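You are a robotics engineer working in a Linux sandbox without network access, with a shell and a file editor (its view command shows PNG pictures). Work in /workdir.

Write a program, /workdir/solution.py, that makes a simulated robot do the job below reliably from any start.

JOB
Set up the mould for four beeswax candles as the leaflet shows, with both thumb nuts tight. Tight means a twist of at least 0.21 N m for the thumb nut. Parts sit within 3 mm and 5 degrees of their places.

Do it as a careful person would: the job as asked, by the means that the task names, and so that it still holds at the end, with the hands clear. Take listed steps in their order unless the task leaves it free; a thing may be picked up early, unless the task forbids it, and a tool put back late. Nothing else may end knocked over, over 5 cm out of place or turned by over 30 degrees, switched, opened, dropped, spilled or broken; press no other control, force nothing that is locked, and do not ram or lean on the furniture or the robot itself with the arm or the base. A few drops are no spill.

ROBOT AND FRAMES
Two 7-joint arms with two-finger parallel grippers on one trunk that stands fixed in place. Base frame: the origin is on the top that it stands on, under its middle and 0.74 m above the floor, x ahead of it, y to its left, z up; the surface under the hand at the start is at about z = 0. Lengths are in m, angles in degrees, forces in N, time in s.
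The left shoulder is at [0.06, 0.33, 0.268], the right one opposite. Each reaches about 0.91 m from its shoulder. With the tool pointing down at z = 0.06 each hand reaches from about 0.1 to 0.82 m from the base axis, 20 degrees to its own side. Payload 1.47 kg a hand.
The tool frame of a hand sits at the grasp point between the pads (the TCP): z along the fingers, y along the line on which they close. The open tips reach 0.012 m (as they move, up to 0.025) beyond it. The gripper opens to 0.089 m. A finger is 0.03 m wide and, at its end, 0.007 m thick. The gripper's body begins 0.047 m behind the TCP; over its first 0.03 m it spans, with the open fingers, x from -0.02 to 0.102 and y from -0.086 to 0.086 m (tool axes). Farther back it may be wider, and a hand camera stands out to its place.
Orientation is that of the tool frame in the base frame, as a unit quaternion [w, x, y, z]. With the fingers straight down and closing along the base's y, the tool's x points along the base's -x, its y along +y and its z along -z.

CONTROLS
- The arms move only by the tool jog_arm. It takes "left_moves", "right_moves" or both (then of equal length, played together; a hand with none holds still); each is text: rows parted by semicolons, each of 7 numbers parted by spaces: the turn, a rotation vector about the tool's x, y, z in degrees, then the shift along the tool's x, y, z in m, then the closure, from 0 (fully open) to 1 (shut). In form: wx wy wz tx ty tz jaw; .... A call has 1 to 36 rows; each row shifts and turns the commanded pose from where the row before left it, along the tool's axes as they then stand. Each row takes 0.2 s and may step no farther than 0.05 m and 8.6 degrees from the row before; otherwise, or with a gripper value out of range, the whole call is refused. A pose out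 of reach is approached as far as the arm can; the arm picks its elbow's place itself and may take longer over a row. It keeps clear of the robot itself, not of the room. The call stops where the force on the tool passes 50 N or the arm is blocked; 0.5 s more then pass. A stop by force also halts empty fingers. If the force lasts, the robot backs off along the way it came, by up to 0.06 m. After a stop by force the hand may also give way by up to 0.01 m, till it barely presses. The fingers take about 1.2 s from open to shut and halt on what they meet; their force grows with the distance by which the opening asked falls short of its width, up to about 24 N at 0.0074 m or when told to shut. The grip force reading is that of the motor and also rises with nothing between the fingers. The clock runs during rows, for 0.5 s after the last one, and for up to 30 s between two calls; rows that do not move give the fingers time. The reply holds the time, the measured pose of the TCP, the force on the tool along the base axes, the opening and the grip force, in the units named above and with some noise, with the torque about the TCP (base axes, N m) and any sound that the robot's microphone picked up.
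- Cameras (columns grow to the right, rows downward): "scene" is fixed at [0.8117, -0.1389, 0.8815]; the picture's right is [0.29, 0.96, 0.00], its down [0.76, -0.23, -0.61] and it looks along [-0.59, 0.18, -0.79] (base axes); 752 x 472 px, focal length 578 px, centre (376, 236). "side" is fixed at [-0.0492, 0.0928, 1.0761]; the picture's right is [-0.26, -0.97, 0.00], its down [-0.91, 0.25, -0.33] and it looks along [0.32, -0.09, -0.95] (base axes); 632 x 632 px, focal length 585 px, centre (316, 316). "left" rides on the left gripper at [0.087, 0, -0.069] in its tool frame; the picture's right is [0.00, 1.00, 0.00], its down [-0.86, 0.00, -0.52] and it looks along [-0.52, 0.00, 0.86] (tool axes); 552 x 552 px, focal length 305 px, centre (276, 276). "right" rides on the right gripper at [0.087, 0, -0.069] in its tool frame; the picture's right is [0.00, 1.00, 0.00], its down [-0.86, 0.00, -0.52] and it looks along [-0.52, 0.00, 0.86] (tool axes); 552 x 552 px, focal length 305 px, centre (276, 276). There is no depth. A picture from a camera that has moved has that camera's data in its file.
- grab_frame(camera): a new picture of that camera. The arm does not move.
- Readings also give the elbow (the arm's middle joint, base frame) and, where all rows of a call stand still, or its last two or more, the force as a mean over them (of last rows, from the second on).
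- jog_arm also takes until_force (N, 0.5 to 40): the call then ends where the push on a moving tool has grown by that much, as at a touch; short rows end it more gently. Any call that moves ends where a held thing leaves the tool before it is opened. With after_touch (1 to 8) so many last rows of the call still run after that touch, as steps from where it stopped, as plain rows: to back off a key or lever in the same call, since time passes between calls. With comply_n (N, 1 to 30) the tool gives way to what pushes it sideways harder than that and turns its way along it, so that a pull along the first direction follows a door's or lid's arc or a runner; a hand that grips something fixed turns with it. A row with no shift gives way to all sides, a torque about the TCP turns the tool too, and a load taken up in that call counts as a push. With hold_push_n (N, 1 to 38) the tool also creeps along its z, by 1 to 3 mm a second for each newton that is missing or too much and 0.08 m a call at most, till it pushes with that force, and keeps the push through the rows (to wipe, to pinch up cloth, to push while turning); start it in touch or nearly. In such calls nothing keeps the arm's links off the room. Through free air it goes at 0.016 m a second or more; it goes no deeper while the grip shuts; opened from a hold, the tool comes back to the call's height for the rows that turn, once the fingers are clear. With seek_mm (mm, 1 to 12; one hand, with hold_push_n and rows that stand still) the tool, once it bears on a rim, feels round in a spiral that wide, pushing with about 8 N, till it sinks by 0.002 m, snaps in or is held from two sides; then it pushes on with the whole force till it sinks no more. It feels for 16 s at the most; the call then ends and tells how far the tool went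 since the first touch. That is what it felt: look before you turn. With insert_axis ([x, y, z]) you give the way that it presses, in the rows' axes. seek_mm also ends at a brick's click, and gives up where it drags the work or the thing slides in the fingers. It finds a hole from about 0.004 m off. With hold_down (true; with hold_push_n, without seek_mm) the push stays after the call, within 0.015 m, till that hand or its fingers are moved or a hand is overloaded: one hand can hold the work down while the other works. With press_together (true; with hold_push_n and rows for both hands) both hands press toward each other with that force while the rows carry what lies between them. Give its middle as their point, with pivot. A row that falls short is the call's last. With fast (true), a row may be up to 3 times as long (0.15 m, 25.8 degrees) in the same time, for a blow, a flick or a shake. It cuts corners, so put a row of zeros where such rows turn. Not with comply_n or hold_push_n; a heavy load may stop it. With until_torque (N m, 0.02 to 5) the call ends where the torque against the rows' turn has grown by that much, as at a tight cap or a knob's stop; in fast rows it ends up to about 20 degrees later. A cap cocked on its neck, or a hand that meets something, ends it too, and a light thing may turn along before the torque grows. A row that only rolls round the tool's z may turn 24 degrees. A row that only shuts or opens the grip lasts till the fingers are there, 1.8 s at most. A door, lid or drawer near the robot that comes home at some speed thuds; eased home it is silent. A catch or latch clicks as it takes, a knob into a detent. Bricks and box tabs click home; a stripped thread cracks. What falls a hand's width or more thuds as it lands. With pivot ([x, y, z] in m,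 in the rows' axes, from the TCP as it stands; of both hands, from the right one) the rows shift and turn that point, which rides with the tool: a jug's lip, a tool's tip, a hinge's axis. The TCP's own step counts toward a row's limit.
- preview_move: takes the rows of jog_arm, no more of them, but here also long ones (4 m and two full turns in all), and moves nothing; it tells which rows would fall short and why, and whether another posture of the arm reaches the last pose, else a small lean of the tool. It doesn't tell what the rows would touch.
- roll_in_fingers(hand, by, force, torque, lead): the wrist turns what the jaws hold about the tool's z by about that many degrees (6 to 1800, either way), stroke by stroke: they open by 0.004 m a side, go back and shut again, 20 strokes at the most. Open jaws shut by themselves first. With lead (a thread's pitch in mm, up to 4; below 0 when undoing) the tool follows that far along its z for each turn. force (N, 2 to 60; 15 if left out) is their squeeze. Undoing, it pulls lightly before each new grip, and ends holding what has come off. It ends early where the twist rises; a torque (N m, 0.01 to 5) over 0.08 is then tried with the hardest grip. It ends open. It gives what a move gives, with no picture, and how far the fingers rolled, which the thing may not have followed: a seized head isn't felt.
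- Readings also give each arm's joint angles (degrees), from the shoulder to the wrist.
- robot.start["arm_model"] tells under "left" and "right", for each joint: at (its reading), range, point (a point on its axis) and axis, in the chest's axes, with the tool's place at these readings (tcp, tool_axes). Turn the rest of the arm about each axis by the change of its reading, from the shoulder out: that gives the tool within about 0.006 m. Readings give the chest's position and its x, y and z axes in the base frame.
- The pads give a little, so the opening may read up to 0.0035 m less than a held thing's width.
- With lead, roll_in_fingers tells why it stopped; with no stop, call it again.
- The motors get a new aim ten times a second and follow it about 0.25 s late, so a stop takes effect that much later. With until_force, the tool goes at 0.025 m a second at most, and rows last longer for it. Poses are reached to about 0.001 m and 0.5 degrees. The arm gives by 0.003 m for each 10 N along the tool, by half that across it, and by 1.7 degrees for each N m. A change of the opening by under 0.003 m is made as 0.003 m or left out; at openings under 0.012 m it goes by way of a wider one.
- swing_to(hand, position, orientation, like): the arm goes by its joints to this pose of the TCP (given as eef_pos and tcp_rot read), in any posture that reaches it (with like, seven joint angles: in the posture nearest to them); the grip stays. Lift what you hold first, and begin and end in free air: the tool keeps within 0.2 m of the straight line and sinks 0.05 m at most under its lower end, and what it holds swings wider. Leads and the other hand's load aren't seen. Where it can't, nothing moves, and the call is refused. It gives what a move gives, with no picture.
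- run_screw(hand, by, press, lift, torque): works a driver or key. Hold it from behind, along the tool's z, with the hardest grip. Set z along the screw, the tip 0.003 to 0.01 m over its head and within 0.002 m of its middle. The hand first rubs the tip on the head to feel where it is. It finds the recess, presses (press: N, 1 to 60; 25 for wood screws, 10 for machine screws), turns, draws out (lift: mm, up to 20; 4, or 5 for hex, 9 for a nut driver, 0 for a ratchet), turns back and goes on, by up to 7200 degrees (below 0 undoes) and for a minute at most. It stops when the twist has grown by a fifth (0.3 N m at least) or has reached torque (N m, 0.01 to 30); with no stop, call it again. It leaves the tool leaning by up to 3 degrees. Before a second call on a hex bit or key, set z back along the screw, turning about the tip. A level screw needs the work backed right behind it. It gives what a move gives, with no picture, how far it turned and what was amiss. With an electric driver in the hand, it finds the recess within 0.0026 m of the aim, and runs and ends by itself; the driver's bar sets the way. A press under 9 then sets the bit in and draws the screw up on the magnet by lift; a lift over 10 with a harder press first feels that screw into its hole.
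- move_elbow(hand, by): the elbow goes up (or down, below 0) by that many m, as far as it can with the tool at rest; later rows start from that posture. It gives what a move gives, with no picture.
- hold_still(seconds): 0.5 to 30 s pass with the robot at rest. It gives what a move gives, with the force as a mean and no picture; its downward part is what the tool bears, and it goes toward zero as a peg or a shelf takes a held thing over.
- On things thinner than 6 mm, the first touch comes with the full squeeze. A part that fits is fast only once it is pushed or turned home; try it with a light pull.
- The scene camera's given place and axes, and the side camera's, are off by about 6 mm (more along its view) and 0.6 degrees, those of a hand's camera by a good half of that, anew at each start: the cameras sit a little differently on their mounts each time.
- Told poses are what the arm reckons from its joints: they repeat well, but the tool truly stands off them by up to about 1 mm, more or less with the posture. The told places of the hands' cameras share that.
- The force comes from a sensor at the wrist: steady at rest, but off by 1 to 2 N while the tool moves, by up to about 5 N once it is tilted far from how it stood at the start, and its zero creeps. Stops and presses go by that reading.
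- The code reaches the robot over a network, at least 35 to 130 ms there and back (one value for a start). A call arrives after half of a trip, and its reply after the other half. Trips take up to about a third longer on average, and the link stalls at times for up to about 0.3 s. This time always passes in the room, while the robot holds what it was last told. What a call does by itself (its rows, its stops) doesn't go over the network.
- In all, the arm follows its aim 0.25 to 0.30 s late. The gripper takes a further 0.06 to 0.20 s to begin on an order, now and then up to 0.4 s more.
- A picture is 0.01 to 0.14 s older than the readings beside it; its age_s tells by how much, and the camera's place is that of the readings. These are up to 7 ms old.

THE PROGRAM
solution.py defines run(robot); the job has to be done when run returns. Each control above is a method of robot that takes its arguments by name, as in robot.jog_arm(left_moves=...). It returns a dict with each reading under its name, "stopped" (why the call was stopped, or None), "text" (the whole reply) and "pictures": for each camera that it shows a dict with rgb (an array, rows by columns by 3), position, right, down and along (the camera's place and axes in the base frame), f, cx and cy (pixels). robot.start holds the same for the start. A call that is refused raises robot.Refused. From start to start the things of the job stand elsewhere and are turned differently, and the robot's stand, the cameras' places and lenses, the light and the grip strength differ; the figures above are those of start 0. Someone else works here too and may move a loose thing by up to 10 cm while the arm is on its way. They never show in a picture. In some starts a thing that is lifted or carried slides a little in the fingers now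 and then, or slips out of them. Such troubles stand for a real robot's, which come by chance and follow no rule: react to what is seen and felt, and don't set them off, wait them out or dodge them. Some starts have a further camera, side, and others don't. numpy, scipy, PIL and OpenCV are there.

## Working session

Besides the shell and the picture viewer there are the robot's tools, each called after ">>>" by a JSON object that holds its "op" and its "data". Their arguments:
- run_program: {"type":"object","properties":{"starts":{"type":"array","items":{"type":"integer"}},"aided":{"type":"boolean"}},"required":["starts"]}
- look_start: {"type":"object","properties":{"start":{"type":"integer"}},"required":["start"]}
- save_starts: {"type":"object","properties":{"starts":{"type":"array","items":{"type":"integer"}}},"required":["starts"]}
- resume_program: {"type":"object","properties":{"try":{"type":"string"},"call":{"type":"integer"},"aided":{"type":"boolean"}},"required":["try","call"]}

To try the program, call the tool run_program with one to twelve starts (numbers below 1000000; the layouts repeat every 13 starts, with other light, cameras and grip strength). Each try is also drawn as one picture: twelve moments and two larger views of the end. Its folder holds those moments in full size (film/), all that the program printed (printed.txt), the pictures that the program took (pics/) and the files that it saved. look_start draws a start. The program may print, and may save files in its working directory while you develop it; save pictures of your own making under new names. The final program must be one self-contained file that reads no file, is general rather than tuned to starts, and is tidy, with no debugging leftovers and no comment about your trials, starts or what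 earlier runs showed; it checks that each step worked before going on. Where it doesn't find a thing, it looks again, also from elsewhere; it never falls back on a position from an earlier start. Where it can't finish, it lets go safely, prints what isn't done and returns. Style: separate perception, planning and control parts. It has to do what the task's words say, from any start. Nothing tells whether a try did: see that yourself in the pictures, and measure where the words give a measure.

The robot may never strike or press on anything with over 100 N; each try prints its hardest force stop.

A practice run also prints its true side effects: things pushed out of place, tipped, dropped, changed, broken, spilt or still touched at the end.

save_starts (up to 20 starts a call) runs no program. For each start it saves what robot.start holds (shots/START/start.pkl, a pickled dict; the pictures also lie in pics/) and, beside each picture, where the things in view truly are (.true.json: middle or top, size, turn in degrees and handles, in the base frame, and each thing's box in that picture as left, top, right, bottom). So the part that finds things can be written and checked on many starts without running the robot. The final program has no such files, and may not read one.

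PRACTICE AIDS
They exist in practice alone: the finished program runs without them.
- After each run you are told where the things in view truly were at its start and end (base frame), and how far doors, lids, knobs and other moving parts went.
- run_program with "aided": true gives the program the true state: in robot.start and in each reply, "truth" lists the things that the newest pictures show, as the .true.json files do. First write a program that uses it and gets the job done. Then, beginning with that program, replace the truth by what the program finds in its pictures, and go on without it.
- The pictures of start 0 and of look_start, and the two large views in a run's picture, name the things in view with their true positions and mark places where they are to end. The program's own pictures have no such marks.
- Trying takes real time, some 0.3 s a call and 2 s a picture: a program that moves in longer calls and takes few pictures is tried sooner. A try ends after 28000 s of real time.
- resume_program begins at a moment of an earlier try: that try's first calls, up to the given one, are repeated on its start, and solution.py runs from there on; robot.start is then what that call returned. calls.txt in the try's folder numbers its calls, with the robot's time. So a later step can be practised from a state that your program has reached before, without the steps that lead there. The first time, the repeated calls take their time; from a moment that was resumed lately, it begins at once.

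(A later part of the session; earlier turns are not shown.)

```bash
cd /workdir; cat src/30_vision.py src/35_find.py
```

```text
# ======================================================================================
# Perception: pictures, and the fitting of shapes to their edges
# ======================================================================================
CAMERA_AXES = unit(np.array([[0, 1, 0], [-0.856, 0, -0.517], [-0.517, 0, 0.856]])).T
CAMERA_MOUNT = pose_of((0.0867, 0, -0.069), CAMERA_AXES)
GRIPPER_BODY_ROW = 475
RED = np.array([0.7, -0.7, 0], np.float32)


def sample(image, pixels):
    """Bilinear samples at an array of (column, row) pairs that has two leading axes."""
    pixels = np.asarray(pixels, np.float32)
    return cv2.remap(image, pixels[..., 0], pixels[..., 1], cv2.INTER_LINEAR)


def edge_field(image, faint):
    """Edge directions as (cos, sin) of the doubled normal angle; long at clear edges."""
    image = cv2.GaussianBlur(image, (0, 0), 0.8)
    gx, gy = (cv2.Sobel(image, cv2.CV_32F, *order) / 8 for order in ((1, 0), (0, 1)))
    xx, yy, xy = (gx * gx).sum(2), (gy * gy).sum(2), (gx * gy).sum(2)
    nearby = cv2.GaussianBlur(xx + yy, (0, 0), 2.0)
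    return np.dstack([xx - yy, 2 * xy]) / (0.5 * (xx + yy) + 0.5 * nearby + faint ** 2)[..., None]


class View:
    """A picture of a hand's camera, with the hand's pose and the pixels that its fingers leave free."""

    def __init__(self, picture, tcp, opening, camera):
        left, _, right = np.linalg.svd(np.column_stack([picture[k] for k in ('right', 'down', 'along')]))
        self.hand = pose_of(tcp, left @ right @ CAMERA_AXES.T)
        self.camera = camera
        self.focal = picture['f']
        self.centre = np.array([picture['cx'], picture['cy']]) - 0.5
        self.image = picture['rgb'].astype(np.float32)
        self.tones = np.log(self.image + 12)
        self.free = self._free_pixels(opening)
        self.field = edge_field(self.tones, 0.03) * self.free[..., None]

    def _free_pixels(self, opening):
        free = np.zeros(self.image.shape[:2], np.uint8)
        free[3:GRIPPER_BODY_ROW, 3:-3] = 1
        inner, tip = opening / 2 - 0.0003, finger_reach(opening) + 0.001
        pad = [(0.015, inner, tip), (0.015, inner + 0.008, tip), (0.015, inner + 0.014, tip - 0.012),
               (0.015, inner, tip - 0.05), (0.015, inner + 0.017, tip - 0.05)]
        link = [(0.016, inner + 0.002, tip - 0.036), (0.016, inner + 0.021, tip - 0.03),
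                (0.02, 0.009, -0.047), (0.02, inner / 2 + 0.05, -0.047)]
        for corners in (pad, link):
            for side in (-1, 1):
                points = np.vstack([np.array(corners) * (x, side, 1) for x in (-1, 1)])
                pixels = self.pixels(carried(inverse(self.camera.mount), points))
                cv2.fillConvexPoly(free, cv2.convexHull(np.rint(pixels).astype(np.int32)), 0)
        return free.astype(np.float32)

    @property
    def eye(self):
        return self.hand @ self.camera.mount

    def from_hand(self):
        """The same picture with the hand's frame in place of the base frame."""
        return self._changed(hand=np.eye(4))

    def without(self, shape, pose):
        """The same picture, leaving out what a shape at that pose hides."""
        hull = cv2.convexHull(np.rint(self.project(carried(pose, shape.corners()))).astype(np.int32))
        covered = cv2.dilate(cv2.fillConvexPoly(np.zeros_like(self.free), hull, 1), np.ones((7, 7)))
        return self._changed(free=self.free * (1 - covered), field=self.field * (1 - covered)[..., None])

    def _changed(self, **fields):
        view = object.__new__(View)
        view.__dict__.update(self.__dict__, **fields)
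        return view

    def pixels(self, camera_points):
        return camera_points[..., :2] / np.maximum(camera_points[..., 2:], 0.005) * self.focal + self.centre

    def project(self, points):
        return self.pixels(carried(inverse(self.eye), points))

    def shows(self, pixels):
        return sample(self.free, pixels[None])[0] > 0.99

    def outline(self, shape, pose):
        """The shape's visible edge points in its own frame, their pixels and outward normals."""
        relative = inverse(self.eye) @ pose
        points, tangents, outward = shape.edges(inverse(relative)[:3, 3])
        pixels, ahead, outside = (self.pixels(carried(relative, points + 1e-4 * step))
                                  for step in (0, tangents, outward))
        normals = unit((ahead - pixels)[:, ::-1] * (1, -1))
        normals *= np.where((normals * (outside - pixels)).sum(1) < 0, -1, 1)[:, None]
        return points, pixels, normals

    def nearest_edges(self, pixels, normals, reach, tint=None):
        """Where the picture's edges cross the normals, and which of them were found."""
        steps = np.arange(-reach - 2, reach + 2.01, 0.25)
        lines = pixels[:, None] + steps[:, None] * normals[:, None]
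        across = normals[:, None, ::-1] * (0.8, -0.8)
        profiles = sum(sample(self.image, lines + k * across) for k in (-1, 0, 1)) / 3
        slopes = 4 * gaussian_filter1d(profiles, 2.5, axis=1, order=1, mode='nearest')
        slopes = np.linalg.norm(slopes, axis=2) if tint is None else np.maximum(-slopes @ tint, 0)
        peaks = (slopes == maximum_filter(slopes, (1, 3))) & (np.abs(steps) <= reach)
        best = np.clip((peaks * slopes * np.exp(-0.6 * (steps / reach) ** 2)).argmax(1), 1, len(steps) - 2)
        rows = np.arange(len(pixels))
        before, peak, after = (slopes[rows, best + k] for k in (-1, 0, 1))
        offsets = steps[best] + np.clip((before - after) / np.minimum(before - 2 * peak + after, -1e-6), -2, 2) / 8
        edges = pixels + offsets[:, None] * normals
        return edges, peaks[rows, best] & (peak > 2.5) & self.shows(edges)


class Camera:
    """Where a hand's camera sits in the tool frame."""

    def __init__(self):
        self.mount = CAMERA_MOUNT


def agreement(shape, pose, views, trials=None, blur=0):
    """How well the pictures' edges bear out the shape at each trial pose near the given one."""
    poses = pose[None] if trials is None else trials
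    total, count = np.zeros(len(poses)), 0
    for view in views:
        points, pixels, normals = view.outline(shape, pose)
        shown = np.flatnonzero(view.shows(pixels)) if len(points) else []
        if len(shown) < 8:
            continue
        if trials is not None:
            shown = shown[np.linspace(0, len(shown) - 1, min(len(shown), 160)).astype(int)]
        points, (nx, ny) = points[shown], normals[shown].T
        relative = (inverse(view.eye) @ poses).astype(np.float32)
        placed = points.astype(np.float32) @ relative[:, :3, :3].transpose(0, 2, 1) + relative[:, None, :3, 3]
        field = cv2.GaussianBlur(view.field, (0, 0), blur) if blur else view.field
        found = sample(field, view.pixels(placed))
        total += found[..., 0] @ (nx * nx - ny * ny) + found[..., 1] @ (2 * nx * ny)
        count += len(points)
    scores = total / max(count, 1)
    return scores[0] if trials is None else scores


def search(shape, pose, views, spans, about=None):
    """The pose within the spans (three shifts, three turns) that agrees best with the pictures."""
    about = pose[:3, 3] if about is None else about
    spans, random = np.array(spans, float), np.random.default_rng(0)
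    stages = [(1.5, 0.12), (0.8, 0.05), (0, 0.02), (0, 0)]
    if np.count_nonzero(spans) > 3:
        stages = [(3, 0.3), (2.5, 0.2), (2, 0.15), (1.2, 0.08)] + stages[1:]
    steps = random.uniform(-1, 1, (4000, 6)) * spans
    steps[:500] *= np.linspace(0, 0.5, 500)[:, None]
    middle = pose
    for blur, spread in stages:
        trials = nudges(steps, about) @ pose
        order = np.argsort(-agreement(shape, middle, views, trials, blur))[:40]
        best, middle = steps[order], trials[order[0]]
        steps = np.clip(np.repeat(best, 30, 0) + random.normal(size=(1200, 6)) * spans * spread, -spans, spans)
        steps[:40] = best
    return middle


def match_edges(shape, placed, leeway, views, reaches, tint=None):
    """Robust least squares on the edges; placed(x, view) is the shape's pose in the camera's frame."""
    leeway = np.array(leeway, float)
    x = np.zeros(len(leeway))
    for reach in reaches:
        matches = []
        for view in views:
            points, pixels, normals = view.outline(shape, view.eye @ placed(x * leeway, view))
            if len(points):
                edges, found = view.nearest_edges(pixels, normals, reach, tint)
                matches.append((view, points[found], edges[found], normals[found]))

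        def misses(x):
            return np.concatenate([[]] + [
                ((view.pixels(carried(placed(x * leeway, view), points)) - edges) * normals).sum(1)
                for view, points, edges, normals in matches])

        slopes = np.column_stack([(misses(x + 1e-3 * step) - misses(x)) / 1e-3 for step in np.eye(len(x))])
        for _ in range(5):
            errors = misses(x)
            weighted = slopes.T / (1 + (errors / (0.2 * reach)) ** 2)
            x = x - np.linalg.solve(weighted @ slopes + np.eye(len(x)), weighted @ errors + x)
    return x * leeway


def refine(shape, pose, views, leeway, about=None, reaches=(2.5, 1.5, 1.5), tint=None):
    """The pose, moved to fit the edges; the leeway (three shifts, three turns) is its doubt."""
    about = pose[:3, 3] if about is None else about
    step = match_edges(shape, lambda x, view: inverse(view.eye) @ nudges(x, about)[0] @ pose,
                       leeway, views, reaches, tint)
    return nudges(step, about)[0] @ pose


def calibrate(camera, foot, views):
    """Corrects the camera's mount from views of the plugs from all sides; returns the foot's pose."""
    def placed(x, view):
        return inverse(view.eye @ nudges(x[6:], np.zeros(3))[0]) @ foot @ nudges(x[:6], np.zeros(3))[0]

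    leeway = [0.02, 0.02, 0.0002, 0, 0, 5] + [0.005] * 3 + [1] * 3
    x = match_edges(PLUGS, placed, leeway, views, (14, 10, 6, 3, 2, 2), RED)
    camera.mount = camera.mount @ nudges(x[6:], np.zeros(3))[0]
    return foot @ nudges(x[:6], np.zeros(3))[0]


# ======================================================================================
# Perception: finding the parts
# ======================================================================================
MAP_PIXEL = 1.25 * MM


def likeness(tones, hue):
    misses = (tones[..., 0] - tones[..., 1] - hue[0]) ** 2 + (tones[..., 1] - tones[..., 2] - hue[1]) ** 2
    return np.exp(-(misses / 0.24 ** 2) ** 1.5)


def hue_shown(shape, pose, views):
    """The share of the shape's patches that have its hue in the pictures."""
    if shape.hue is None:
        return 1.0
    shares = []
    for view in views:
        pixels = view.project(carried(pose, shape.patches))
        shares.extend(likeness(sample(view.tones, pixels[None])[0], shape.hue)[view.shows(pixels)])
    return np.mean(shares) if shares else 0.0


def level_map(views, corner, size, level, hue):
    """Edges and likeness to a hue on a level plane, as all the pictures show it together."""
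    grid = np.stack(np.meshgrid(np.arange(size[0]), np.arange(size[1]), [0]), -1)[:, :, 0] * MAP_PIXEL
    total, count = np.zeros((size[1], size[0], 3), np.float32), 0
    for view in views:
        pixels = view.project(grid + (*corner, level))
        tones, shown = sample(view.tones, pixels), cv2.erode(sample(view.free, pixels), np.ones((5, 5)))
        tinted = likeness(tones, hue) if hue else 0 * shown
        total += np.dstack([edge_field(tones, 0.03), tinted]) * shown[..., None]
        count += shown
    return cv2.GaussianBlur(total / np.maximum(count, min(len(views), 1.3))[..., None], (0, 0), 0.8)


def level_template(shape, pose, level):
    points, tangents, _ = shape.edges(carried(inverse(pose), 5 * Z))
    points, tangents = carried(pose, points), tangents @ pose[:3, :3].T
    flat = (np.abs(points[:, 2] - level) < 0.005) & (np.abs(tangents[:, 2]) < 0.5)
    points, (tx, ty, _) = points[flat], tangents[flat].T
    half = int(np.linalg.norm(points[:, :2], axis=1).max() / MAP_PIXEL) + 3
    template = np.zeros((2 * half + 1, 2 * half + 1, 3), np.float32)
    columns, rows = (np.rint(points[:, :2] / MAP_PIXEL).astype(int) + half).T
    np.add.at(template, (rows, columns), np.column_stack([ty * ty - tx * tx, -2 * tx * ty, 0 * tx]) / len(tx))
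    if shape.hue:
        columns, rows = (np.rint(carried(pose, shape.patches)[:, :2] / MAP_PIXEL).astype(int) + half).T
        np.add.at(template, (rows, columns, 2), 0.5 / len(rows))
    return template


def candidates(shape, rest, level, yaws, views, middle, span, count):
    """Likely poses of a shape that rests in the given way, within a span of the middle."""
    size = np.rint(2 * np.array(span) / MAP_PIXEL).astype(int)
    corner = np.array(middle[:2]) - span
    templates = [level_template(shape, turn(Z, yaw) @ rest, level) for yaw in yaws]
    margin = len(templates[0]) // 2
    plane = level_map(views, corner - margin * MAP_PIXEL, size + 2 * margin, level, shape.hue)
    scores = np.array([cv2.matchTemplate(plane, template, cv2.TM_CCORR) for template in templates])
    best = scores.max(0)
    rows, columns = np.nonzero(best == maximum_filter(best, 13))
    order = np.argsort(-best[rows, columns])[:count]
    return [shift(*(corner + MAP_PIXEL * np.array([column, row]))) @ turn(Z, yaws[scores[:, row, column].argmax()]) @ rest
            for row, column in zip(rows[order], columns[order])]


class Rest:
    """One way in which a part can rest, and how it is recognised there."""

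    def __init__(self, part, pose, level, yaws=(0,), looks=None, edges=0.6, hue=0.6):
        self.part, self.pose, self.level, self.yaws = part, pose, level, yaws
        self.looks, self.edges, self.hue = looks or part, edges, hue


class Thing:
    """A loose part that was seen."""

    def __init__(self, rest, pose, views, span):
        turns = 0 if len(rest.yaws) == 1 else 1.5
        pose = search(rest.looks, pose, views, [span, span, 0, 0, 0, turns])
        self.pose = refine(rest.looks, pose, views, [0.002, 0.002, 0, 0, 0, turns])
        self.rest, self.part = rest, rest.part
        self.edges, self.hue = agreement(rest.looks, self.pose, views), hue_shown(rest.looks, self.pose, views)

    @property
    def certain(self):
        return self.edges > self.rest.edges and self.hue > self.rest.hue


RESTS = (Rest(TUBE, shift(z=BOARD_TOP), 0.088),
         Rest(PIN, shift(z=BOARD_TOP), 0.120, looks=PIN_HEAD, edges=0.25, hue=0.5),
         Rest(PAN, shift(z=RAIL_TOP), 0.020, np.arange(0, 180, 1.5), edges=0.7),
         Rest(BAR, shift(z=RAIL_TOP), 0.026, np.arange(0, 180, 1.0), edges=0.85),
         Rest(NUT, shift(z=BOARD_TOP), 0.022))


def find_things(parts, views, middle, span):
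    """The loose parts of the given kinds within a span of the middle."""
    found = []
    for rest in RESTS:
        if rest.part in parts:
            count = 6 if len(rest.yaws) == 1 else 1
            found += [Thing(rest, pose, views, 0.002)
                      for pose in candidates(rest.looks, rest.pose, rest.level, rest.yaws, views, middle, span, count)]
    return [thing for thing in found if thing.certain]


def find_foot(views, middle, span):
    """The bare foot, with its x axis towards the robot's right, or None."""
    for pose in candidates(PLUGS, np.eye(4), 0.022, np.arange(-180, 0, 2), views, middle, span, 3):
        if min(hue_shown(PLUGS, pose, views), hue_shown(FOOT, pose, views)) > 0.4:
            return pose
    return None


def pad_middle(part):
    return (finger_reach(GRIPS[part].width) - 0.006) * Z


def between_pads(part, held):
    """The pose that shutting the flat pads gives a part: square to them and midway between them."""
    axis = held[:3, 2] if part not in (PAN, BAR) else None
    rotation = held[:3, :3]
    if axis is not None:
        rotation = np.column_stack([np.cross(Y, axis), Y, axis])
    side = Y * np.sign(rotation[1, 1])
    up = unit(rotation[:, 2] * (1, 0, 1))
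    about = carried(inverse(held), pad_middle(part)) * (1, 0, 1)
    pose = pose_of(rotation=np.column_stack([np.cross(side, up), side, up]))
    return shift(*(carried(held, about) * (1, 0, 1) - carried(pose, about))) @ pose


def find_in_hand(part, held, views):
    """The held part's pose in the tool frame, and how well the pictures bear it out."""
    views, about = [view.from_hand() for view in views], pad_middle(part)
    if part is PIN:
        spans, leeway = [0.001, 0, 0.008, 1, 0, 0], [0.0003, 0.0002, 0.002, 0.5, 0, 0]
    else:
        spans, leeway = [0.012, 0, 0.012, 0, 15, 0], [0.002, 0.0005, 0.002, 0.5, 2, 0.5]
    kept, slid = (refine(part, pose, views, leeway, about) for pose in (held, search(part, held, views, spans, about)))
    return max([(agreement(part, kept, views) + 0.05, kept), (agreement(part, slid, views), slid)],
               key=lambda option: option[0])[::-1]
```

```bash
cd /workdir; cat src/40_plan.py src/50_control.py
```

```text
# ======================================================================================
# Planning: postures, grasps and hand poses
# ======================================================================================
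MIRROR = {'left': 1, 'right': -1}
SHOULDER = np.array([0.06, 0.33])
# With the wrist flipped over, a hand pointing down reaches close to its own arm's base.
FLIP_PATH = ((0, -25, 0, 120, 0, 85, -90), (-30, -12, 35, 110, 50, 35, -80), (-65, 8, 80, 102, 100, -15, -70),
             (-100, 22, 120, 108, 135, -60, -60), (-110, 31, 128, 117, 155, -84, -58))
SWING_RADIUS = 0.215
CLEAR_HEIGHT = 0.165


class Kinematics:
    """The arm's joints, as the robot describes them."""

    def __init__(self, start, side):
        model = start['arm_model'][side]
        self.mirror = MIRROR[side]
        self.at, self.axes = np.array(model['at']), unit(np.array(model['axis']))
        self.points = np.array(model['point']) + start['chest position']
        self.tool = pose_of(np.array(model['tcp']) + start['chest position'], np.array(model['tool_axes']).T)
        self.shoulder = SHOULDER * (1, self.mirror)

    def forward(self, joints):
        """The hand's pose, and each joint's point and axis."""
        pose, points, axes = np.eye(4), [], []
        for point, axis, change in zip(self.points, self.axes, joints - self.at):
            points.append(carried(pose, point))
            axes.append(pose[:3, :3] @ axis)
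            pose = pose @ turn(axis, change, point)
        return pose @ self.tool, np.array(points), np.array(axes)

    def posture(self, hand):
        """Joint angles with the wrist flipped that reach the pose."""
        bearing = self.mirror * self.bearing(hand)
        roll = wrapped(self.mirror * hand_yaw(hand) - bearing + 20)
        joints, free = np.array([-60 - bearing, 18, 70, 135, 155, -45, roll]), [0, 1, 2, 3, 5, 6]
        for _ in range(60):
            pose, points, axes = self.forward(joints)
            miss = np.r_[hand[:3, 3] - pose[:3, 3], 0.3 * pose[:3, :3] @ np.radians(rotation_from(pose, hand))]
            if np.linalg.norm(miss) < 1e-5:
                break
            slopes = np.vstack([np.cross(axes, pose[:3, 3] - points).T, 0.3 * axes.T])[:, free]
            step = np.degrees(np.linalg.solve(slopes.T @ slopes + 1e-5 * np.eye(6), slopes.T @ miss))
            joints[free] += step * min(1, 12 / np.abs(step).max())
        joints[6] = wrapped(joints[6])
        return joints

    def bearing(self, pose):
        return np.degrees(np.arctan2(*(pose[:2, 3] - self.shoulder)[::-1]))

    def radius(self, pose):
        return np.linalg.norm(pose[:2, 3] - self.shoulder)

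    def has_room(self, hand):
        """Whether the wrist stays far enough from the arm's own base."""
        return self.radius(hand @ shift(z=-0.21)) > (0.175 if hand[2, 3] < 0.085 else 0.147)

    def swing_point(self, hand):
        """The pose, moved outwards to where the arm can swing to and from."""
        outwards = unit(hand[:2, 3] - self.shoulder) * max(0, SWING_RADIUS - self.radius(hand))
        return shift(*outwards) @ hand


def hand_points(opening):
    """Points on the fingers and under the gripper's body, in the tool frame."""
    inner, tip = opening / 2, finger_reach(opening)
    profile = [(0, 0), (0.007, 0), (0.007, 0.008), (0.013, 0.009), (0, 0.012), (0.014, 0.02), (0, 0.024),
               (0.021, 0.034), (0, 0.04), (0.027, 0.048), (0.036, 0.06)]
    fingers = [(x, side * (inner + out), tip - back)
               for x in np.linspace(-0.015, 0.015, 7) for side in (-1, 1) for out, back in profile]
    body = [(x, y, -0.047) for x in np.linspace(-0.02, 0.102, 11) for y in np.linspace(-0.086, 0.086, 15)]
    return np.array(fingers + body)


class Grip:
    """How a kind of part is taken: its width, the opening for it, and the finger tips' height on it."""

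    def __init__(self, width, opening, tips, leans=(0,)):
        self.width, self.opening, self.tips, self.leans = width, opening, tips, leans


GRIPS = {TUBE: Grip(0.040, 0.060, 0.058, (0, 4, 8)), PAN: Grip(0.054, 0.074, 0.0005, (0, 6, 12)),
         NUT: Grip(0.027, 0.044, 0.0045, (0, 5, 8, 11, 14)), BAR: Grip(0.018, 0.036, -0.0005, (0, 6, 12)),
         PIN: Grip(0.015, 0.032, 0.098, (0, 4, 8))}


def clearance(hand, opening, obstacles):
    """The gap that the hand keeps to the obstacles on its way down to this pose."""
    points = carried(hand, hand_points(opening))
    points = np.vstack([points + rise * Z for rise in (0, 0.015, 0.03, 0.05)])
    return min([1.0] + [shape.gap(carried(inverse(pose), points)) for shape, pose in obstacles])


def plan_grasps(thing, kinematics, obstacles):
    """Hand poses that take the thing from above, best first."""
    grip, place = GRIPS[thing.part], thing.pose
    outwards = kinematics.bearing(place) + 180
    if thing.part in (PAN, BAR):
        yaws, liked = [heading(place), heading(place) + 180], -90 * kinematics.mirror
    else:
        liked = -90 * kinematics.mirror if thing.part is PIN else outwards
        yaws = liked + np.arange(0, 360, 15)
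    options = []
    for yaw in yaws:
        for lean in grip.leans:
            hand = hand_down(carried(place, grip.tips * Z), yaw, lean) @ shift(z=-finger_reach(grip.width))
            inwards = kinematics.radius(hand @ shift(x=0.1)) < 0.15
            if kinematics.has_room(hand) and not inwards:
                gap = clearance(hand, grip.opening, obstacles)
                cost = abs(wrapped(yaw - liked)) / 90 + lean / 8 + max(0, 0.006 - gap) / 0.001
                options += [(cost, hand)] * int(gap > 0.001)
    return [hand for _, hand in sorted(options, key=lambda option: option[0])]


def plan_seating(part, held, seat, yaw):
    """The hand pose, at about that yaw, that puts a part held in this way at its seat."""
    level = hand_down((0, 0, 0), yaw)
    axis = (level @ held)[:3, 2]
    hand = turn(unit(np.cross(axis, Z)), angle_between(axis, Z)) @ level
    if part in (PAN, BAR):
        hand = turn(Z, wrapped(heading(seat) - heading(hand @ held), 180)) @ hand
    return shift(*(seat[:3, 3] - (hand @ held)[:3, 3])) @ hand


# ======================================================================================
# Control: one arm
# ======================================================================================
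FULL_OPENING = 0.089
ROWS_PER_CALL = 36


class Setback(Exception):
    """A step did not work as it should; it may be tried again."""


class Slipped(Setback):
    """The held part has left the fingers."""


class Arm:
    """Moves one arm. Rows are steps from the commanded pose, which is kept as the aim."""

    def __init__(self, robot, side):
        self.robot, self.side, self.mirror = robot, side, MIRROR[side]
        self.reply = robot.start
        self.kinematics, self.camera = Kinematics(robot.start, side), Camera()
        self.aim, self.jaw = self.pose, 0.0
        self.part = self.held = None

    def _reading(self, name):
        return np.array(self.reply[f'{self.side}_{name}'], float)

    @property
    def pose(self):
        return pose_of(self._reading('eef_pos'), Rotation.from_quat(np.roll(self._reading('tcp_rot'), -1)).as_matrix())

    @property
    def opening(self):
        return float(self._reading('grip_width'))

    @property
    def twist(self):
        """The torque that resists a clockwise turn, seen from above."""
        return self._reading('ft_torque')[2]

    def look(self):
        picture = self.robot.grab_frame(camera=self.side)['pictures'][self.side]
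        keep(self, picture)  #DEV
        return View(picture, self._reading('eef_pos'), self.opening, self.camera)

    def _call(self, control, **arguments):
        """Runs a control. Returns whether it ended early in a way that its arguments asked for."""
        try:
            self.reply = getattr(self.robot, control)(**arguments)
        except self.robot.Refused as refusal:
            raise Setback(f'the {self.side} arm refused a move: {refusal}') from None
        stopped = self.reply['stopped']
        heard(self, control, arguments)  #DEV
        if stopped:
            self.aim = self.pose
        if self.part and self.opening < GRIPS[self.part].width - 0.006:
            self.aim, name, self.part = self.pose, self.part.name, None
            raise Slipped(f'the {name} slipped out of the fingers')
        if stopped and 'asked' not in stopped and 'seek_mm' not in arguments:
            raise Setback(f'the {self.side} arm was stopped: {stopped}')
        return bool(stopped)

    def _text(self, rows):
        return {f'{self.side}_moves': '; '.join(' '.join(f'{value:.6f}' for value in row) for row in rows)}

    def _rows(self, poses, step, swivel):
        rows, start = [], self.aim
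        for goal in poses:
            rotation = rotation_from(start, goal)
            count = int(max(distance(start, goal) / step, np.linalg.norm(rotation) / swivel, 1) + 0.999)
            stride = (goal[:3, 3] - start[:3, 3]) / count
            for k in range(count):
                axes = start[:3, :3] @ Rotation.from_rotvec(np.radians(rotation) * k / count).as_matrix()
                rows.append([*rotation / count, *stride @ axes, self.jaw])
            start = goal
        return rows

    def jog(self, rows, **options):
        return self._call('jog_arm', **self._text(rows), **options)

    def move(self, *poses, step=0.04, settle=False, **options):
        """Goes straight through the poses. Returns whether an asked-for touch ended the move."""
        rows = self._rows(poses, step, 8) + [[0] * 6 + [self.jaw]] * (2 if settle else 0)
        for first in range(0, len(rows), ROWS_PER_CALL):
            if self.jog(rows[first:first + ROWS_PER_CALL], **options):
                return True
        self.aim = poses[-1]
        miss = distance(self.pose, self.aim)
        if miss > 0.0013 or np.linalg.norm(rotation_from(self.pose, self.aim)) > 0.7:
            trace('miss', ((self.pose - self.aim)[:3, 3] / MM).round(1), rotation_from(self.pose, self.aim).round(1))  #DEV
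            self.aim = self.pose
        if miss > 0.006:
            raise Setback(f'the {self.side} arm fell short of a pose')
        return False

    def feel(self, pose, force, step=0.004):
        """Goes slowly towards the pose. Returns whether something was touched."""
        return self.move(pose, step=step, until_force=force)

    def can_reach(self, *poses):
        reply = self.robot.preview_move(**self._text(self._rows(poses, 1.0, 180)))
        return 'fall short' not in reply['text']

    def swing(self, pose, joints=None):
        joints = self.kinematics.posture(pose) if joints is None else joints
        orientation = np.roll(Rotation.from_matrix(pose[:3, :3]).as_quat(), 1)
        self._call('swing_to', hand=self.side, position=pose[:3, 3].tolist(),
                   orientation=orientation.tolist(), like=[float(angle) for angle in joints])
        self.aim = pose

    def flip_wrist(self):
        for joints in FLIP_PATH:
            self.swing(self.kinematics.forward(joints)[0], joints)

    def above_all(self, hand):
        """The pose, raised till the fingers and what they hold clear all the work."""
        points = hand_points(self.opening)
        if self.part:
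            points = np.vstack([points, carried(self.held, self.part.corners())])
        return raised(hand, max(0, CLEAR_HEIGHT - carried(hand, points)[:, 2].min()))

    def rise(self, straight=0.03):
        """Goes straight up a little, then on to where the arm can swing freely."""
        top = self.kinematics.swing_point(self.above_all(self.aim))
        if distance(top, self.aim) > 0.002:
            self.move(raised(self.aim, min(straight, top[2, 3] - self.aim[2, 3])), top)

    def travel(self, hand):
        """Goes over the top of all the work to the pose."""
        self.rise()
        top = self.kinematics.swing_point(self.above_all(hand))
        self.swing(top)
        if distance(top, hand) > 1e-4:
            self.move(hand, settle=True)

    def open_to(self, opening):
        self.part, self.jaw = None, 1 - opening / FULL_OPENING
        self.jog([[0] * 6 + [self.jaw]])

    def shut(self):
        self.jaw = 1.0
        self.jog([[0] * 6 + [self.jaw]])

    def roll(self, degrees, step=22.5, **options):
        """Turns the hand about its own axis, clockwise seen from above. Returns whether a torque ended it."""
        count = int(abs(degrees) / step + 0.999)
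        goal = self.aim @ turn(Z, degrees)
        resisted = self.jog([[0, 0, degrees / count, 0, 0, 0, self.jaw]] * count, **options)
        self.aim = self.pose if resisted else goal
        return resisted

    def seek_hole(self, force, radius):
        """Presses down and feels round till the held part sinks in."""
        self.jog([[0] * 6 + [self.jaw]] * 3, hold_push_n=force, seek_mm=radius / MM,
                 insert_axis=(-self.aim[2, :3]).tolist())
        self.aim = self.pose
```

```bash
cd /workdir; cat src/60_job.py; cat dev/shim.py; cat dev/lib.py
```

```text
# ======================================================================================
# The job
# ======================================================================================
# Hand yaw, height, and offsets along the tool's x and y, of the views that calibrate a camera.
FOOT_VIEWS = ((-90, 0.22, 0, 0), (-20, 0.26, 0, 0.04), (50, 0.19, 0.02, -0.02), (-135, 0.19, -0.03, 0),
              (180, 0.2, 0.04, 0.03))
TIGHT_TWIST = 0.26
TRIES = 5


class Place:
    """Where a part belongs on the foot, and the height at which it first meets what guides it there."""

    def __init__(self, part, x, z, entry):
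        self.part, self.x, self.z, self.entry = part, x, z, entry


class Job:
    def __init__(self, robot):
        self.arms = {side: Arm(robot, side) for side in MIRROR}
        self.foot, self.loose, self.built = {}, {side: [] for side in MIRROR}, []

    # ---- looking ----

    def prepare(self):
        for side in ('right', 'left'):
            self.arms[side].flip_wrist()
        for side in ('right', 'left'):
            self.sight_foot(self.arms[side])
            self.survey(self.arms[side])
            self.park(self.arms[side])

    def park(self, arm):
        arm.travel(hand_down((0.3, 0.38 * arm.mirror, 0.3), -90 * arm.mirror))

    def sight_foot(self, arm):
        """Finds the bare foot and calibrates the hand's camera on its plugs."""
        for x, y, yaw in ((0.24, 0, -90), (0.26, 0, 180), (0.33, 0.05, -135)):
            arm.travel(hand_down((x, y * arm.mirror, 0.26), yaw * arm.mirror))
            foot = find_foot([arm.look()], (0.27, 0), (0.2, 0.22))
            if foot is None:
                continue
            views = []
            for yaw, height, ahead, aside in FOOT_VIEWS:
                arm.travel(hand_down((*foot[:2, 3], height), yaw * arm.mirror) @ shift(ahead, aside * arm.mirror))
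                views.append(arm.look())
            foot = calibrate(arm.camera, foot, views)
            trace('foot', arm.side, foot, [round(agreement(PLUGS, foot, [view]), 2) for view in views])  #DEV
            if min(agreement(PLUGS, foot, [view]) for view in views) > 0.6:
                self.foot[arm.side] = foot
                return
            arm.camera.mount = CAMERA_MOUNT
        raise Setback('the mould foot was not found')

    def survey(self, arm):
        """Notes the loose parts on the arm's side."""
        arm.rise()
        arm.open_to(FULL_OPENING)
        views = []
        for yaw in (180, -90):
            arm.travel(hand_down((0.29, 0.28 * arm.mirror, 0.3), yaw * arm.mirror))
            views.append(arm.look())
        things = find_things(GRIPS, views, (0.28, 0.28 * arm.mirror), (0.2, 0.24))
        self.loose[arm.side] = things
        trace('survey', *[f'{t.part.name[-4:]}{(t.pose[:2, 3] / MM).round().astype(int)}' for t in things])  #DEV

    def mould_shape(self):
        return assembly([(FOOT, 0, 0), (PLUGS, 0, 0)] + [(place.part, place.x, place.z) for place in self.built])

    def check_mould(self, arm, view):
        """Makes sure that the mould stands where it is believed to."""
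        shape, foot = self.mould_shape(), self.foot[arm.side]
        seen = refine(shape, search(shape, foot, [view], [0.003, 0.003, 0, 0, 0, 1.5]), [view], [0.001, 0.001, 0, 0, 0, 0.5])
        trace('mould', inverse(foot) @ seen, round(agreement(shape, seen, [view]), 2), round(agreement(FOOT, seen, [view]), 2))  #DEV
        self.foot[arm.side] = seen

    def check_hold(self, arm, views):
        before = arm.held  #DEV
        arm.held, quality = find_in_hand(arm.part, arm.held, views)
        trace('hold', inverse(before) @ arm.held, round(quality, 2))  #DEV

    # ---- taking a part ----

    def obstacles(self, arm, thing):
        others = [(other.part, other.pose) for other in self.loose[arm.side] if other is not thing]
        return others + [(self.mould_shape(), self.foot[arm.side])]

    def choose(self, part):
        """An arm and a loose part of this kind, the farthest from the arm's base first."""
        for again in (False, True):
            for arm in sorted(self.arms.values(), key=lambda arm: (arm.side == 'left') != (part in (PAN, BAR, NUT))):
                if again:
                    self.use(arm)
                    self.survey(arm)
                things = [thing for thing in self.loose[arm.side] if thing.part is part]
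                if things:
                    return arm, max(things, key=lambda thing: arm.kinematics.radius(thing.pose))
        raise Setback(f'no loose {part.name} was found')

    def use(self, arm):
        """Moves the other arm out of this one's way."""
        other = self.arms['left' if arm.side == 'right' else 'right']
        if other.aim[1, 3] * other.mirror < 0.27:
            self.park(other)

    def take(self, part):
        """Picks up a loose part of this kind; returns the arm that holds it."""
        arm, thing = self.choose(part)
        self.use(arm)
        obstacles, grip = self.obstacles(arm, thing), GRIPS[part]
        self.loose[arm.side].remove(thing)
        grasps = plan_grasps(thing, arm.kinematics, obstacles)
        if not grasps:
            raise Setback(f'there is no room to take the {part.name}')
        grasp, views = grasps[0], []
        arm.rise()
        arm.open_to(grip.opening)
        if part is PIN:
            arm.travel(raised(grasp, 0.045) @ turn(Z, 90 * arm.mirror))
            views.append(arm.look())
        arm.travel(raised(grasp, 0.04))
        for rise in (0.04, 0):
            views.append(arm.look())
            seen = Thing(thing.rest, thing.pose, views, 0.006)
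            trace('see', part.name, inverse(thing.pose) @ seen.pose, round(seen.edges, 2), round(seen.hue, 2))  #DEV
            if not Thing(thing.rest, seen.pose, views[-1:], 0.0005).edges > thing.rest.edges:
                self.loose[arm.side] = []
                raise Setback(f'the {part.name} is no longer where it was')
            grasp, thing = seen.pose @ inverse(thing.pose) @ grasp, seen
            if rise:
                arm.move(raised(grasp, 0.03))
                if arm.feel(grasp, 6, 0.005):
                    self.loose[arm.side] = []
                    raise Setback(f'the fingers met something above the {part.name}')
        pose = thing.pose
        if part is PIN:
            pose = refine(make_pin(46), pose, views, [0.002, 0.002, 0, 1.5, 1.5, 0], carried(pose, 0.105 * Z))
            trace('pin', inverse(thing.pose) @ pose)  #DEV
        arm.shut()
        trace('took', part.name, arm.side, arm.pose, round(arm.opening / MM, 1), arm._reading('grip_force'))  #DEV
        if abs(arm.opening - grip.width) > 0.004:
            arm.open_to(grip.opening)
            self.loose[arm.side] = []
            raise Setback(f'the fingers missed the {part.name}')
        arm.part, arm.held = part, between_pads(part, inverse(views[-1].hand) @ pose)
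        arm.rise()
        return arm

    # ---- seating a part ----

    def seat_pose(self, arm, place):
        return self.foot[arm.side] @ shift(place.x, 0, place.z)

    def seat(self, arm, place):
        """Brings the held part to its place and lets go of it there."""
        part, drop = place.part, place.entry - place.z
        yaw = heading(self.foot[arm.side]) + (-90 if part is NUT else 0 if arm.side == 'left' else 180)

        def goal(offset=(0, 0)):
            return plan_seating(part, arm.held, self.seat_pose(arm, place) @ shift(*offset), yaw)

        arm.travel(shift(0 if part is NUT else 0.075) @ raised(arm.above_all(goal()), 0.005))
        view = arm.look()
        self.check_hold(arm, [view])
        self.check_mould(arm, view.without(part, view.hand @ arm.held))
        arm.travel(raised(goal(), drop + 0.012))
        for offset in PECKS[part]:
            self.check_hold(arm, [arm.look()])
            hand = goal(np.array(offset) * MM)
            arm.move(raised(hand, drop + 0.004), step=0.01)
            blocked = arm.feel(raised(hand, drop - 0.006), ENTRY_FORCE[part], 0.002)
            trace('entry', blocked, inverse(hand) @ arm.pose)  #DEV
            if blocked and part is NUT:
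                arm.seek_hole(6, 0.003)
                hand = at_height(arm.aim, hand[2, 3])
                blocked = arm.aim[2, 3] > hand[2, 3] + drop - 0.004
                trace('seek', blocked, inverse(goal()) @ arm.pose)  #DEV
            if not blocked:
                if part in (PAN, BAR):
                    self.check_hold(arm, [arm.look()])
                touched = arm.feel(raised(hand, -0.003), SEAT_FORCE[part], 0.005)
                short = (arm.pose @ arm.held)[2, 3] - place.z
                trace('down', touched, round(short / MM, 1), arm._reading('contact_force'))  #DEV
                if short < (0.012 if part is NUT else 0.002):
                    break
            arm.move(at_height(arm.aim, hand[2, 3] + drop + 0.008), settle=True)
        else:
            raise Setback(f'the {part.name} did not go in')
        arm.open_to(GRIPS[part].width + (0.008 if part is NUT else 0.014))
        arm.move(raised(arm.aim, 0.06), settle=True)
        view, seat = arm.look(), self.seat_pose(arm, place)
        looks = PIN_HEAD if part is PIN else part
        seen = refine(looks, seat, [view], [0.001, 0.001, 0.002, 0, 0, 0.5])
        trace('seated', part.name, inverse(seat) @ seen, round(agreement(looks, seen, [view]), 2))  #DEV
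        self.built.append(place)

    def install(self, place):
        for _ in range(TRIES):
            try:
                return self.seat(self.take(place.part), place)
            except Setback as setback:
                print(setback)
                raise  #DEV
        raise Setback(f'the {place.part.name} could not be fitted')

    # ---- the thumb nuts ----

    def over_stud(self, arm, stud, tips, opening):
        """The hand's pose on a stud's axis, closing along the foot, with its finger tips at that height."""
        foot = self.foot[arm.side]
        return hand_down(carried(foot, (stud, 0, tips + finger_reach(opening))), heading(foot) + 90)

    def touch_down(self, arm, stud, opening, highest, lowest):
        """The height at which fingers that far apart meet something beside the stud."""
        arm.move(self.over_stud(arm, stud, STUD_TOP, opening), step=0.02)
        arm.open_to(opening)
        arm.move(self.over_stud(arm, stud, highest + 0.003, opening), step=0.01)
        if not arm.feel(self.over_stud(arm, stud, lowest - 0.003, opening), 2, 0.002):
            raise Setback('nothing was felt beside a stud')
        height = arm.pose[2, 3] - finger_reach(arm.opening)
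        arm.move(self.over_stud(arm, stud, max(height + 0.008, 0.121), opening), step=0.01)
        return height

    def stroke(self, arm, stud, degrees, step, twist):
        """Grips the nut and turns it clockwise. Returns the turn made if it resisted with that twist."""
        start = self.over_stud(arm, stud, self.wall[stud] + 0.0026, 0.027)
        arm.move(start, step=0.01)
        arm.shut()
        width = arm.opening  #DEV
        if abs(arm.opening - GRIPS[NUT].width) > 0.004:
            arm.open_to(0.034)
            raise Setback('the fingers missed a thumb nut')
        resisted = arm.roll(degrees, step, until_torque=twist)
        turned = wrapped(hand_yaw(start) - hand_yaw(arm.aim) - 90) + 90
        if resisted or step < 10: trace('stroke', round(width / MM, 1), resisted, round(turned), arm.twist, arm._reading('contact_force'))  #DEV
        arm.open_to(0.034)
        arm.move(raised(start, 0.01) @ turn(Z, turned))
        arm.roll(-turned)
        return turned if resisted else None

    def run_down(self, stud):
        """Screws the nut down till it is just short of the pan."""
        arm = self.arms['left']
        self.use(arm)
        arm.travel(self.over_stud(arm, stud, STUD_TOP + 0.01, 0.034))
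        self.wall[stud] = self.touch_down(arm, stud, 0.033, END_WALL_TOP, END_WALL_TOP)
        top = STUD_TOP
        for _ in range(6):
            top = self.touch_down(arm, stud, 0.016, min(top, 0.123), 0.114)
            degrees = (top - self.wall[stud] - 0.0066) / NUT_PITCH * 360
            trace('nut', round(self.wall[stud] / MM, 2), round(top / MM, 2), round(degrees))  #DEV
            if degrees < 60:
                return
            arm.open_to(0.034)
            strokes = int(min(degrees, 1440) / 180 + 0.999)
            for _ in range(strokes):
                if self.stroke(arm, stud, min(degrees, 1440) / strokes, 22.5, 0.15) is not None:
                    break
        raise Setback('a thumb nut does not run down its thread')

    def tighten(self):
        """Turns the nuts by turns till neither gives to the twist that counts as tight."""
        arm, firm = self.arms['left'], 0
        for count in range(12):
            stud = STUDS[(count + 1) % 2]
            arm.travel(self.over_stud(arm, stud, 0.125, 0.034))
            arm.open_to(0.034)
            turned = self.stroke(arm, stud, 140, 4, TIGHT_TWIST)
            firm = firm + 1 if turned is not None and turned < 50 else 0
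            if firm == 2:
                return
        raise Setback('the thumb nuts did not get tight')

    def build(self):
        self.prepare()
        self.wall = {}
        for x in CELLS:
            self.install(Place(TUBE, x, FOOT_TOP, 0.025))
        self.install(Place(PAN, 0, TUBE_TOP, STUD_TOP))
        for stud in STUDS:
            self.install(Place(NUT, stud, 0.1078, STUD_TOP))
            self.run_down(stud)
            self.built[-1].z = PAN_TOP + 0.0003
        self.tighten()
        self.install(Place(BAR, 0, PAN_TOP + 0.0143, STUD_TOP))
        for x in CELLS:
            self.install(Place(PIN, x, 0.1243 - PIN_SHAFT, 0.1243))
        for arm in self.arms.values():
            self.park(arm)


ENTRY_FORCE = {TUBE: 5, PAN: 2, NUT: 3, BAR: 2, PIN: 1}
SEAT_FORCE = {TUBE: 5, PAN: 4, NUT: 3, BAR: 3, PIN: 2}
RING = [(0, 0), (0, 0), (1, 0), (-1, 0), (0, 1), (0, -1)]
PECKS = {TUBE: RING, PAN: RING, BAR: RING, NUT: RING[:3],
         PIN: [(0, 0), (1.6, 0), (-1.6, 0), (3.2, 0), (-3.2, 0), (0, 1.3), (0, -1.3)]}


def run(robot):
    job = Job(robot)
    try:
        job.build()
    except Setback as setback:
        print('Not done:', setback)
        trace('FAILED', setback); job.arms['left'].look(); job.arms['right'].look()  #DEV

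import pickle as _pk
_LOG=[]; _T=[]; _NOW=[0]; _N=[0]
np.set_printoptions(precision=2,suppress=True,linewidth=200)
def keep(arm,picture):
    _LOG.append(dict(tag=f't{_NOW[0]:.0f}',side=arm.side,pic=picture,mount=arm.camera.mount,held=arm.held,part=arm.part and arm.part.name,read={k:v for k,v in arm.reply.items() if k not in('pictures','arm_model')}))
def _f(a):
    if isinstance(a,np.ndarray) and a.shape==(4,4):
        return '<'+' '.join(f'{v:.1f}' for v in a[:3,3]*1000)+'|'+' '.join(f'{v:.1f}' for v in rotation_from(np.eye(4),a))+'>'
    if isinstance(a,list): return '['+' '.join(map(_f,a))+']'
    if isinstance(a,(float,np.floating)): return f'{a:.4g}'
    return str(a)
def trace(*a): _T.append(f't{_NOW[0]:.0f} p{len(_LOG)-1} '+' '.join(map(_f,a)))
def heard(arm,control,arguments):
    r=arm.reply; _NOW[0]=r['t']; s=r['stopped']
    if s and 'asked' not in s: trace('STOP',arm.side,arm.pose,s[:200])
    if 'out of reach' in r['text']: trace('REACH',arm.side,arm.pose)
    for k,v in r.items():
        if 'sound' in k or 'heard' in k: trace('SOUND',k,v)
_run=run
def run(robot):
    try: _run(robot)
    except Exception:
        import traceback; trace('CRASH',traceback.format_exc()); print('CRASH',traceback.format_exc()[-300:])
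    finally:
        open('trace.txt','w').write('\n'.join(_T)+'\n'); _pk.dump(_LOG,open('log.pkl','wb')); print('end t',_NOW[0])
import glob,pickle,json,sys
for _f in sorted(glob.glob('/workdir/src/[1-4]*.py')): exec(compile(open(_f).read(),_f,'exec'))
np.set_printoptions(precision=3,suppress=True,linewidth=200)
def load(run,cams=None,idx=None):
    cams=cams or {'left':Camera(),'right':Camera()}; vs=[]
    for k,l in enumerate(pickle.load(open(f'/workdir/runs/{run}/log.pkl','rb'))):
        if idx is not None and k not in idx: continue
        s=l['side']; v=View(l['pic'],l['read'][s+'_eef_pos'],l['read'][s+'_grip_width'],cams[s]); v.side=s; v.tag=l['tag']; v.read=l['read']; v.k=k; v.told=np.array(l['pic']['position']); vs.append(v)
    return vs,cams
def truth(s):
    T={}
    for t in json.load(open(f'/workdir/shots/{s}/pics/000_scene.true.json'))['things']:
        T.setdefault(t['name'],[]).append(shift(t['centre'][0],t['centre'][1],t['foot_top_z'][0])@turn(Z,t['yaw']))
    return T
def show(items,out='/workdir/v/a.png',sc=1,cols=3,crop=None,mask=False):
    ims=[]
    for v,sp in items:
        im=v.image[...,::-1].copy()
        if mask: im[v.free<0.5]=im[v.free<0.5]*0.7+(70,0,0)
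        im=cv2.resize(np.clip(im,0,255).astype(np.uint8),None,fx=sc,fy=sc,interpolation=cv2.INTER_CUBIC if sc>=1 else cv2.INTER_AREA); al=[]
        for s,p in sp:
            _,px,_=v.outline(s,p)
            if not len(px): continue
            px=px[v.shows(px)]; al.append(px)
            for q in px: cv2.circle(im,tuple(((q+0.5)*sc*4-2).astype(int)),3,(0,255,255),-1,cv2.LINE_AA,2)
        if crop:
            al=np.concatenate(al) if al and sum(map(len,al)) else np.array([[276,276]])
            c=(np.clip((al.min(0)+al.max(0))/2,crop/2+1,551-crop/2)*sc).astype(int); h=int(crop*sc/2)
            im=im[c[1]-h:c[1]+h,c[0]-h:c[0]+h]
        im=im[::-1,::-1].copy(); cv2.putText(im,f"{getattr(v,'k','')} {getattr(v,'tag','')}",(3,12),0,0.45,(0,255,0),1); ims.append(im)
    while len(ims)%cols: ims.append(ims[0]*0)
    cv2.imwrite(out,np.vstack([np.hstack(ims[i:i+cols]) for i in range(0,len(ims),cols)]))
def fmt(p): return f"({p[0,3]*1000:.1f},{p[1,3]*1000:.1f},{p[2,3]*1000:.1f} y{heading(p):.2f})"
def mnt(c): return np.r_[(inverse(CAMERA_MOUNT)@c.mount)[:3,3]*1000,rotation_from(CAMERA_MOUNT,c.mount)].round(2)
def cams0():
    c={'left':Camera(),'right':Camera()}
    for s,m in(('right',[-1.3,-10.5,-0.3,1.76,3.43,1.04]),('left',[4.0,1.5,-2.1,2.75,-0.63,-6.5])):
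        m=np.array(m)/1000; c[s].mount=CAMERA_MOUNT@pose_of(m[3:],Rotation.from_rotvec(m[:3]).as_matrix())
    return c
def fm6(a,b): d=inverse(a)@b; return f"{(d[:3,3]*1000).round(2)} {rotation_from(a,b).round(2)}"
```

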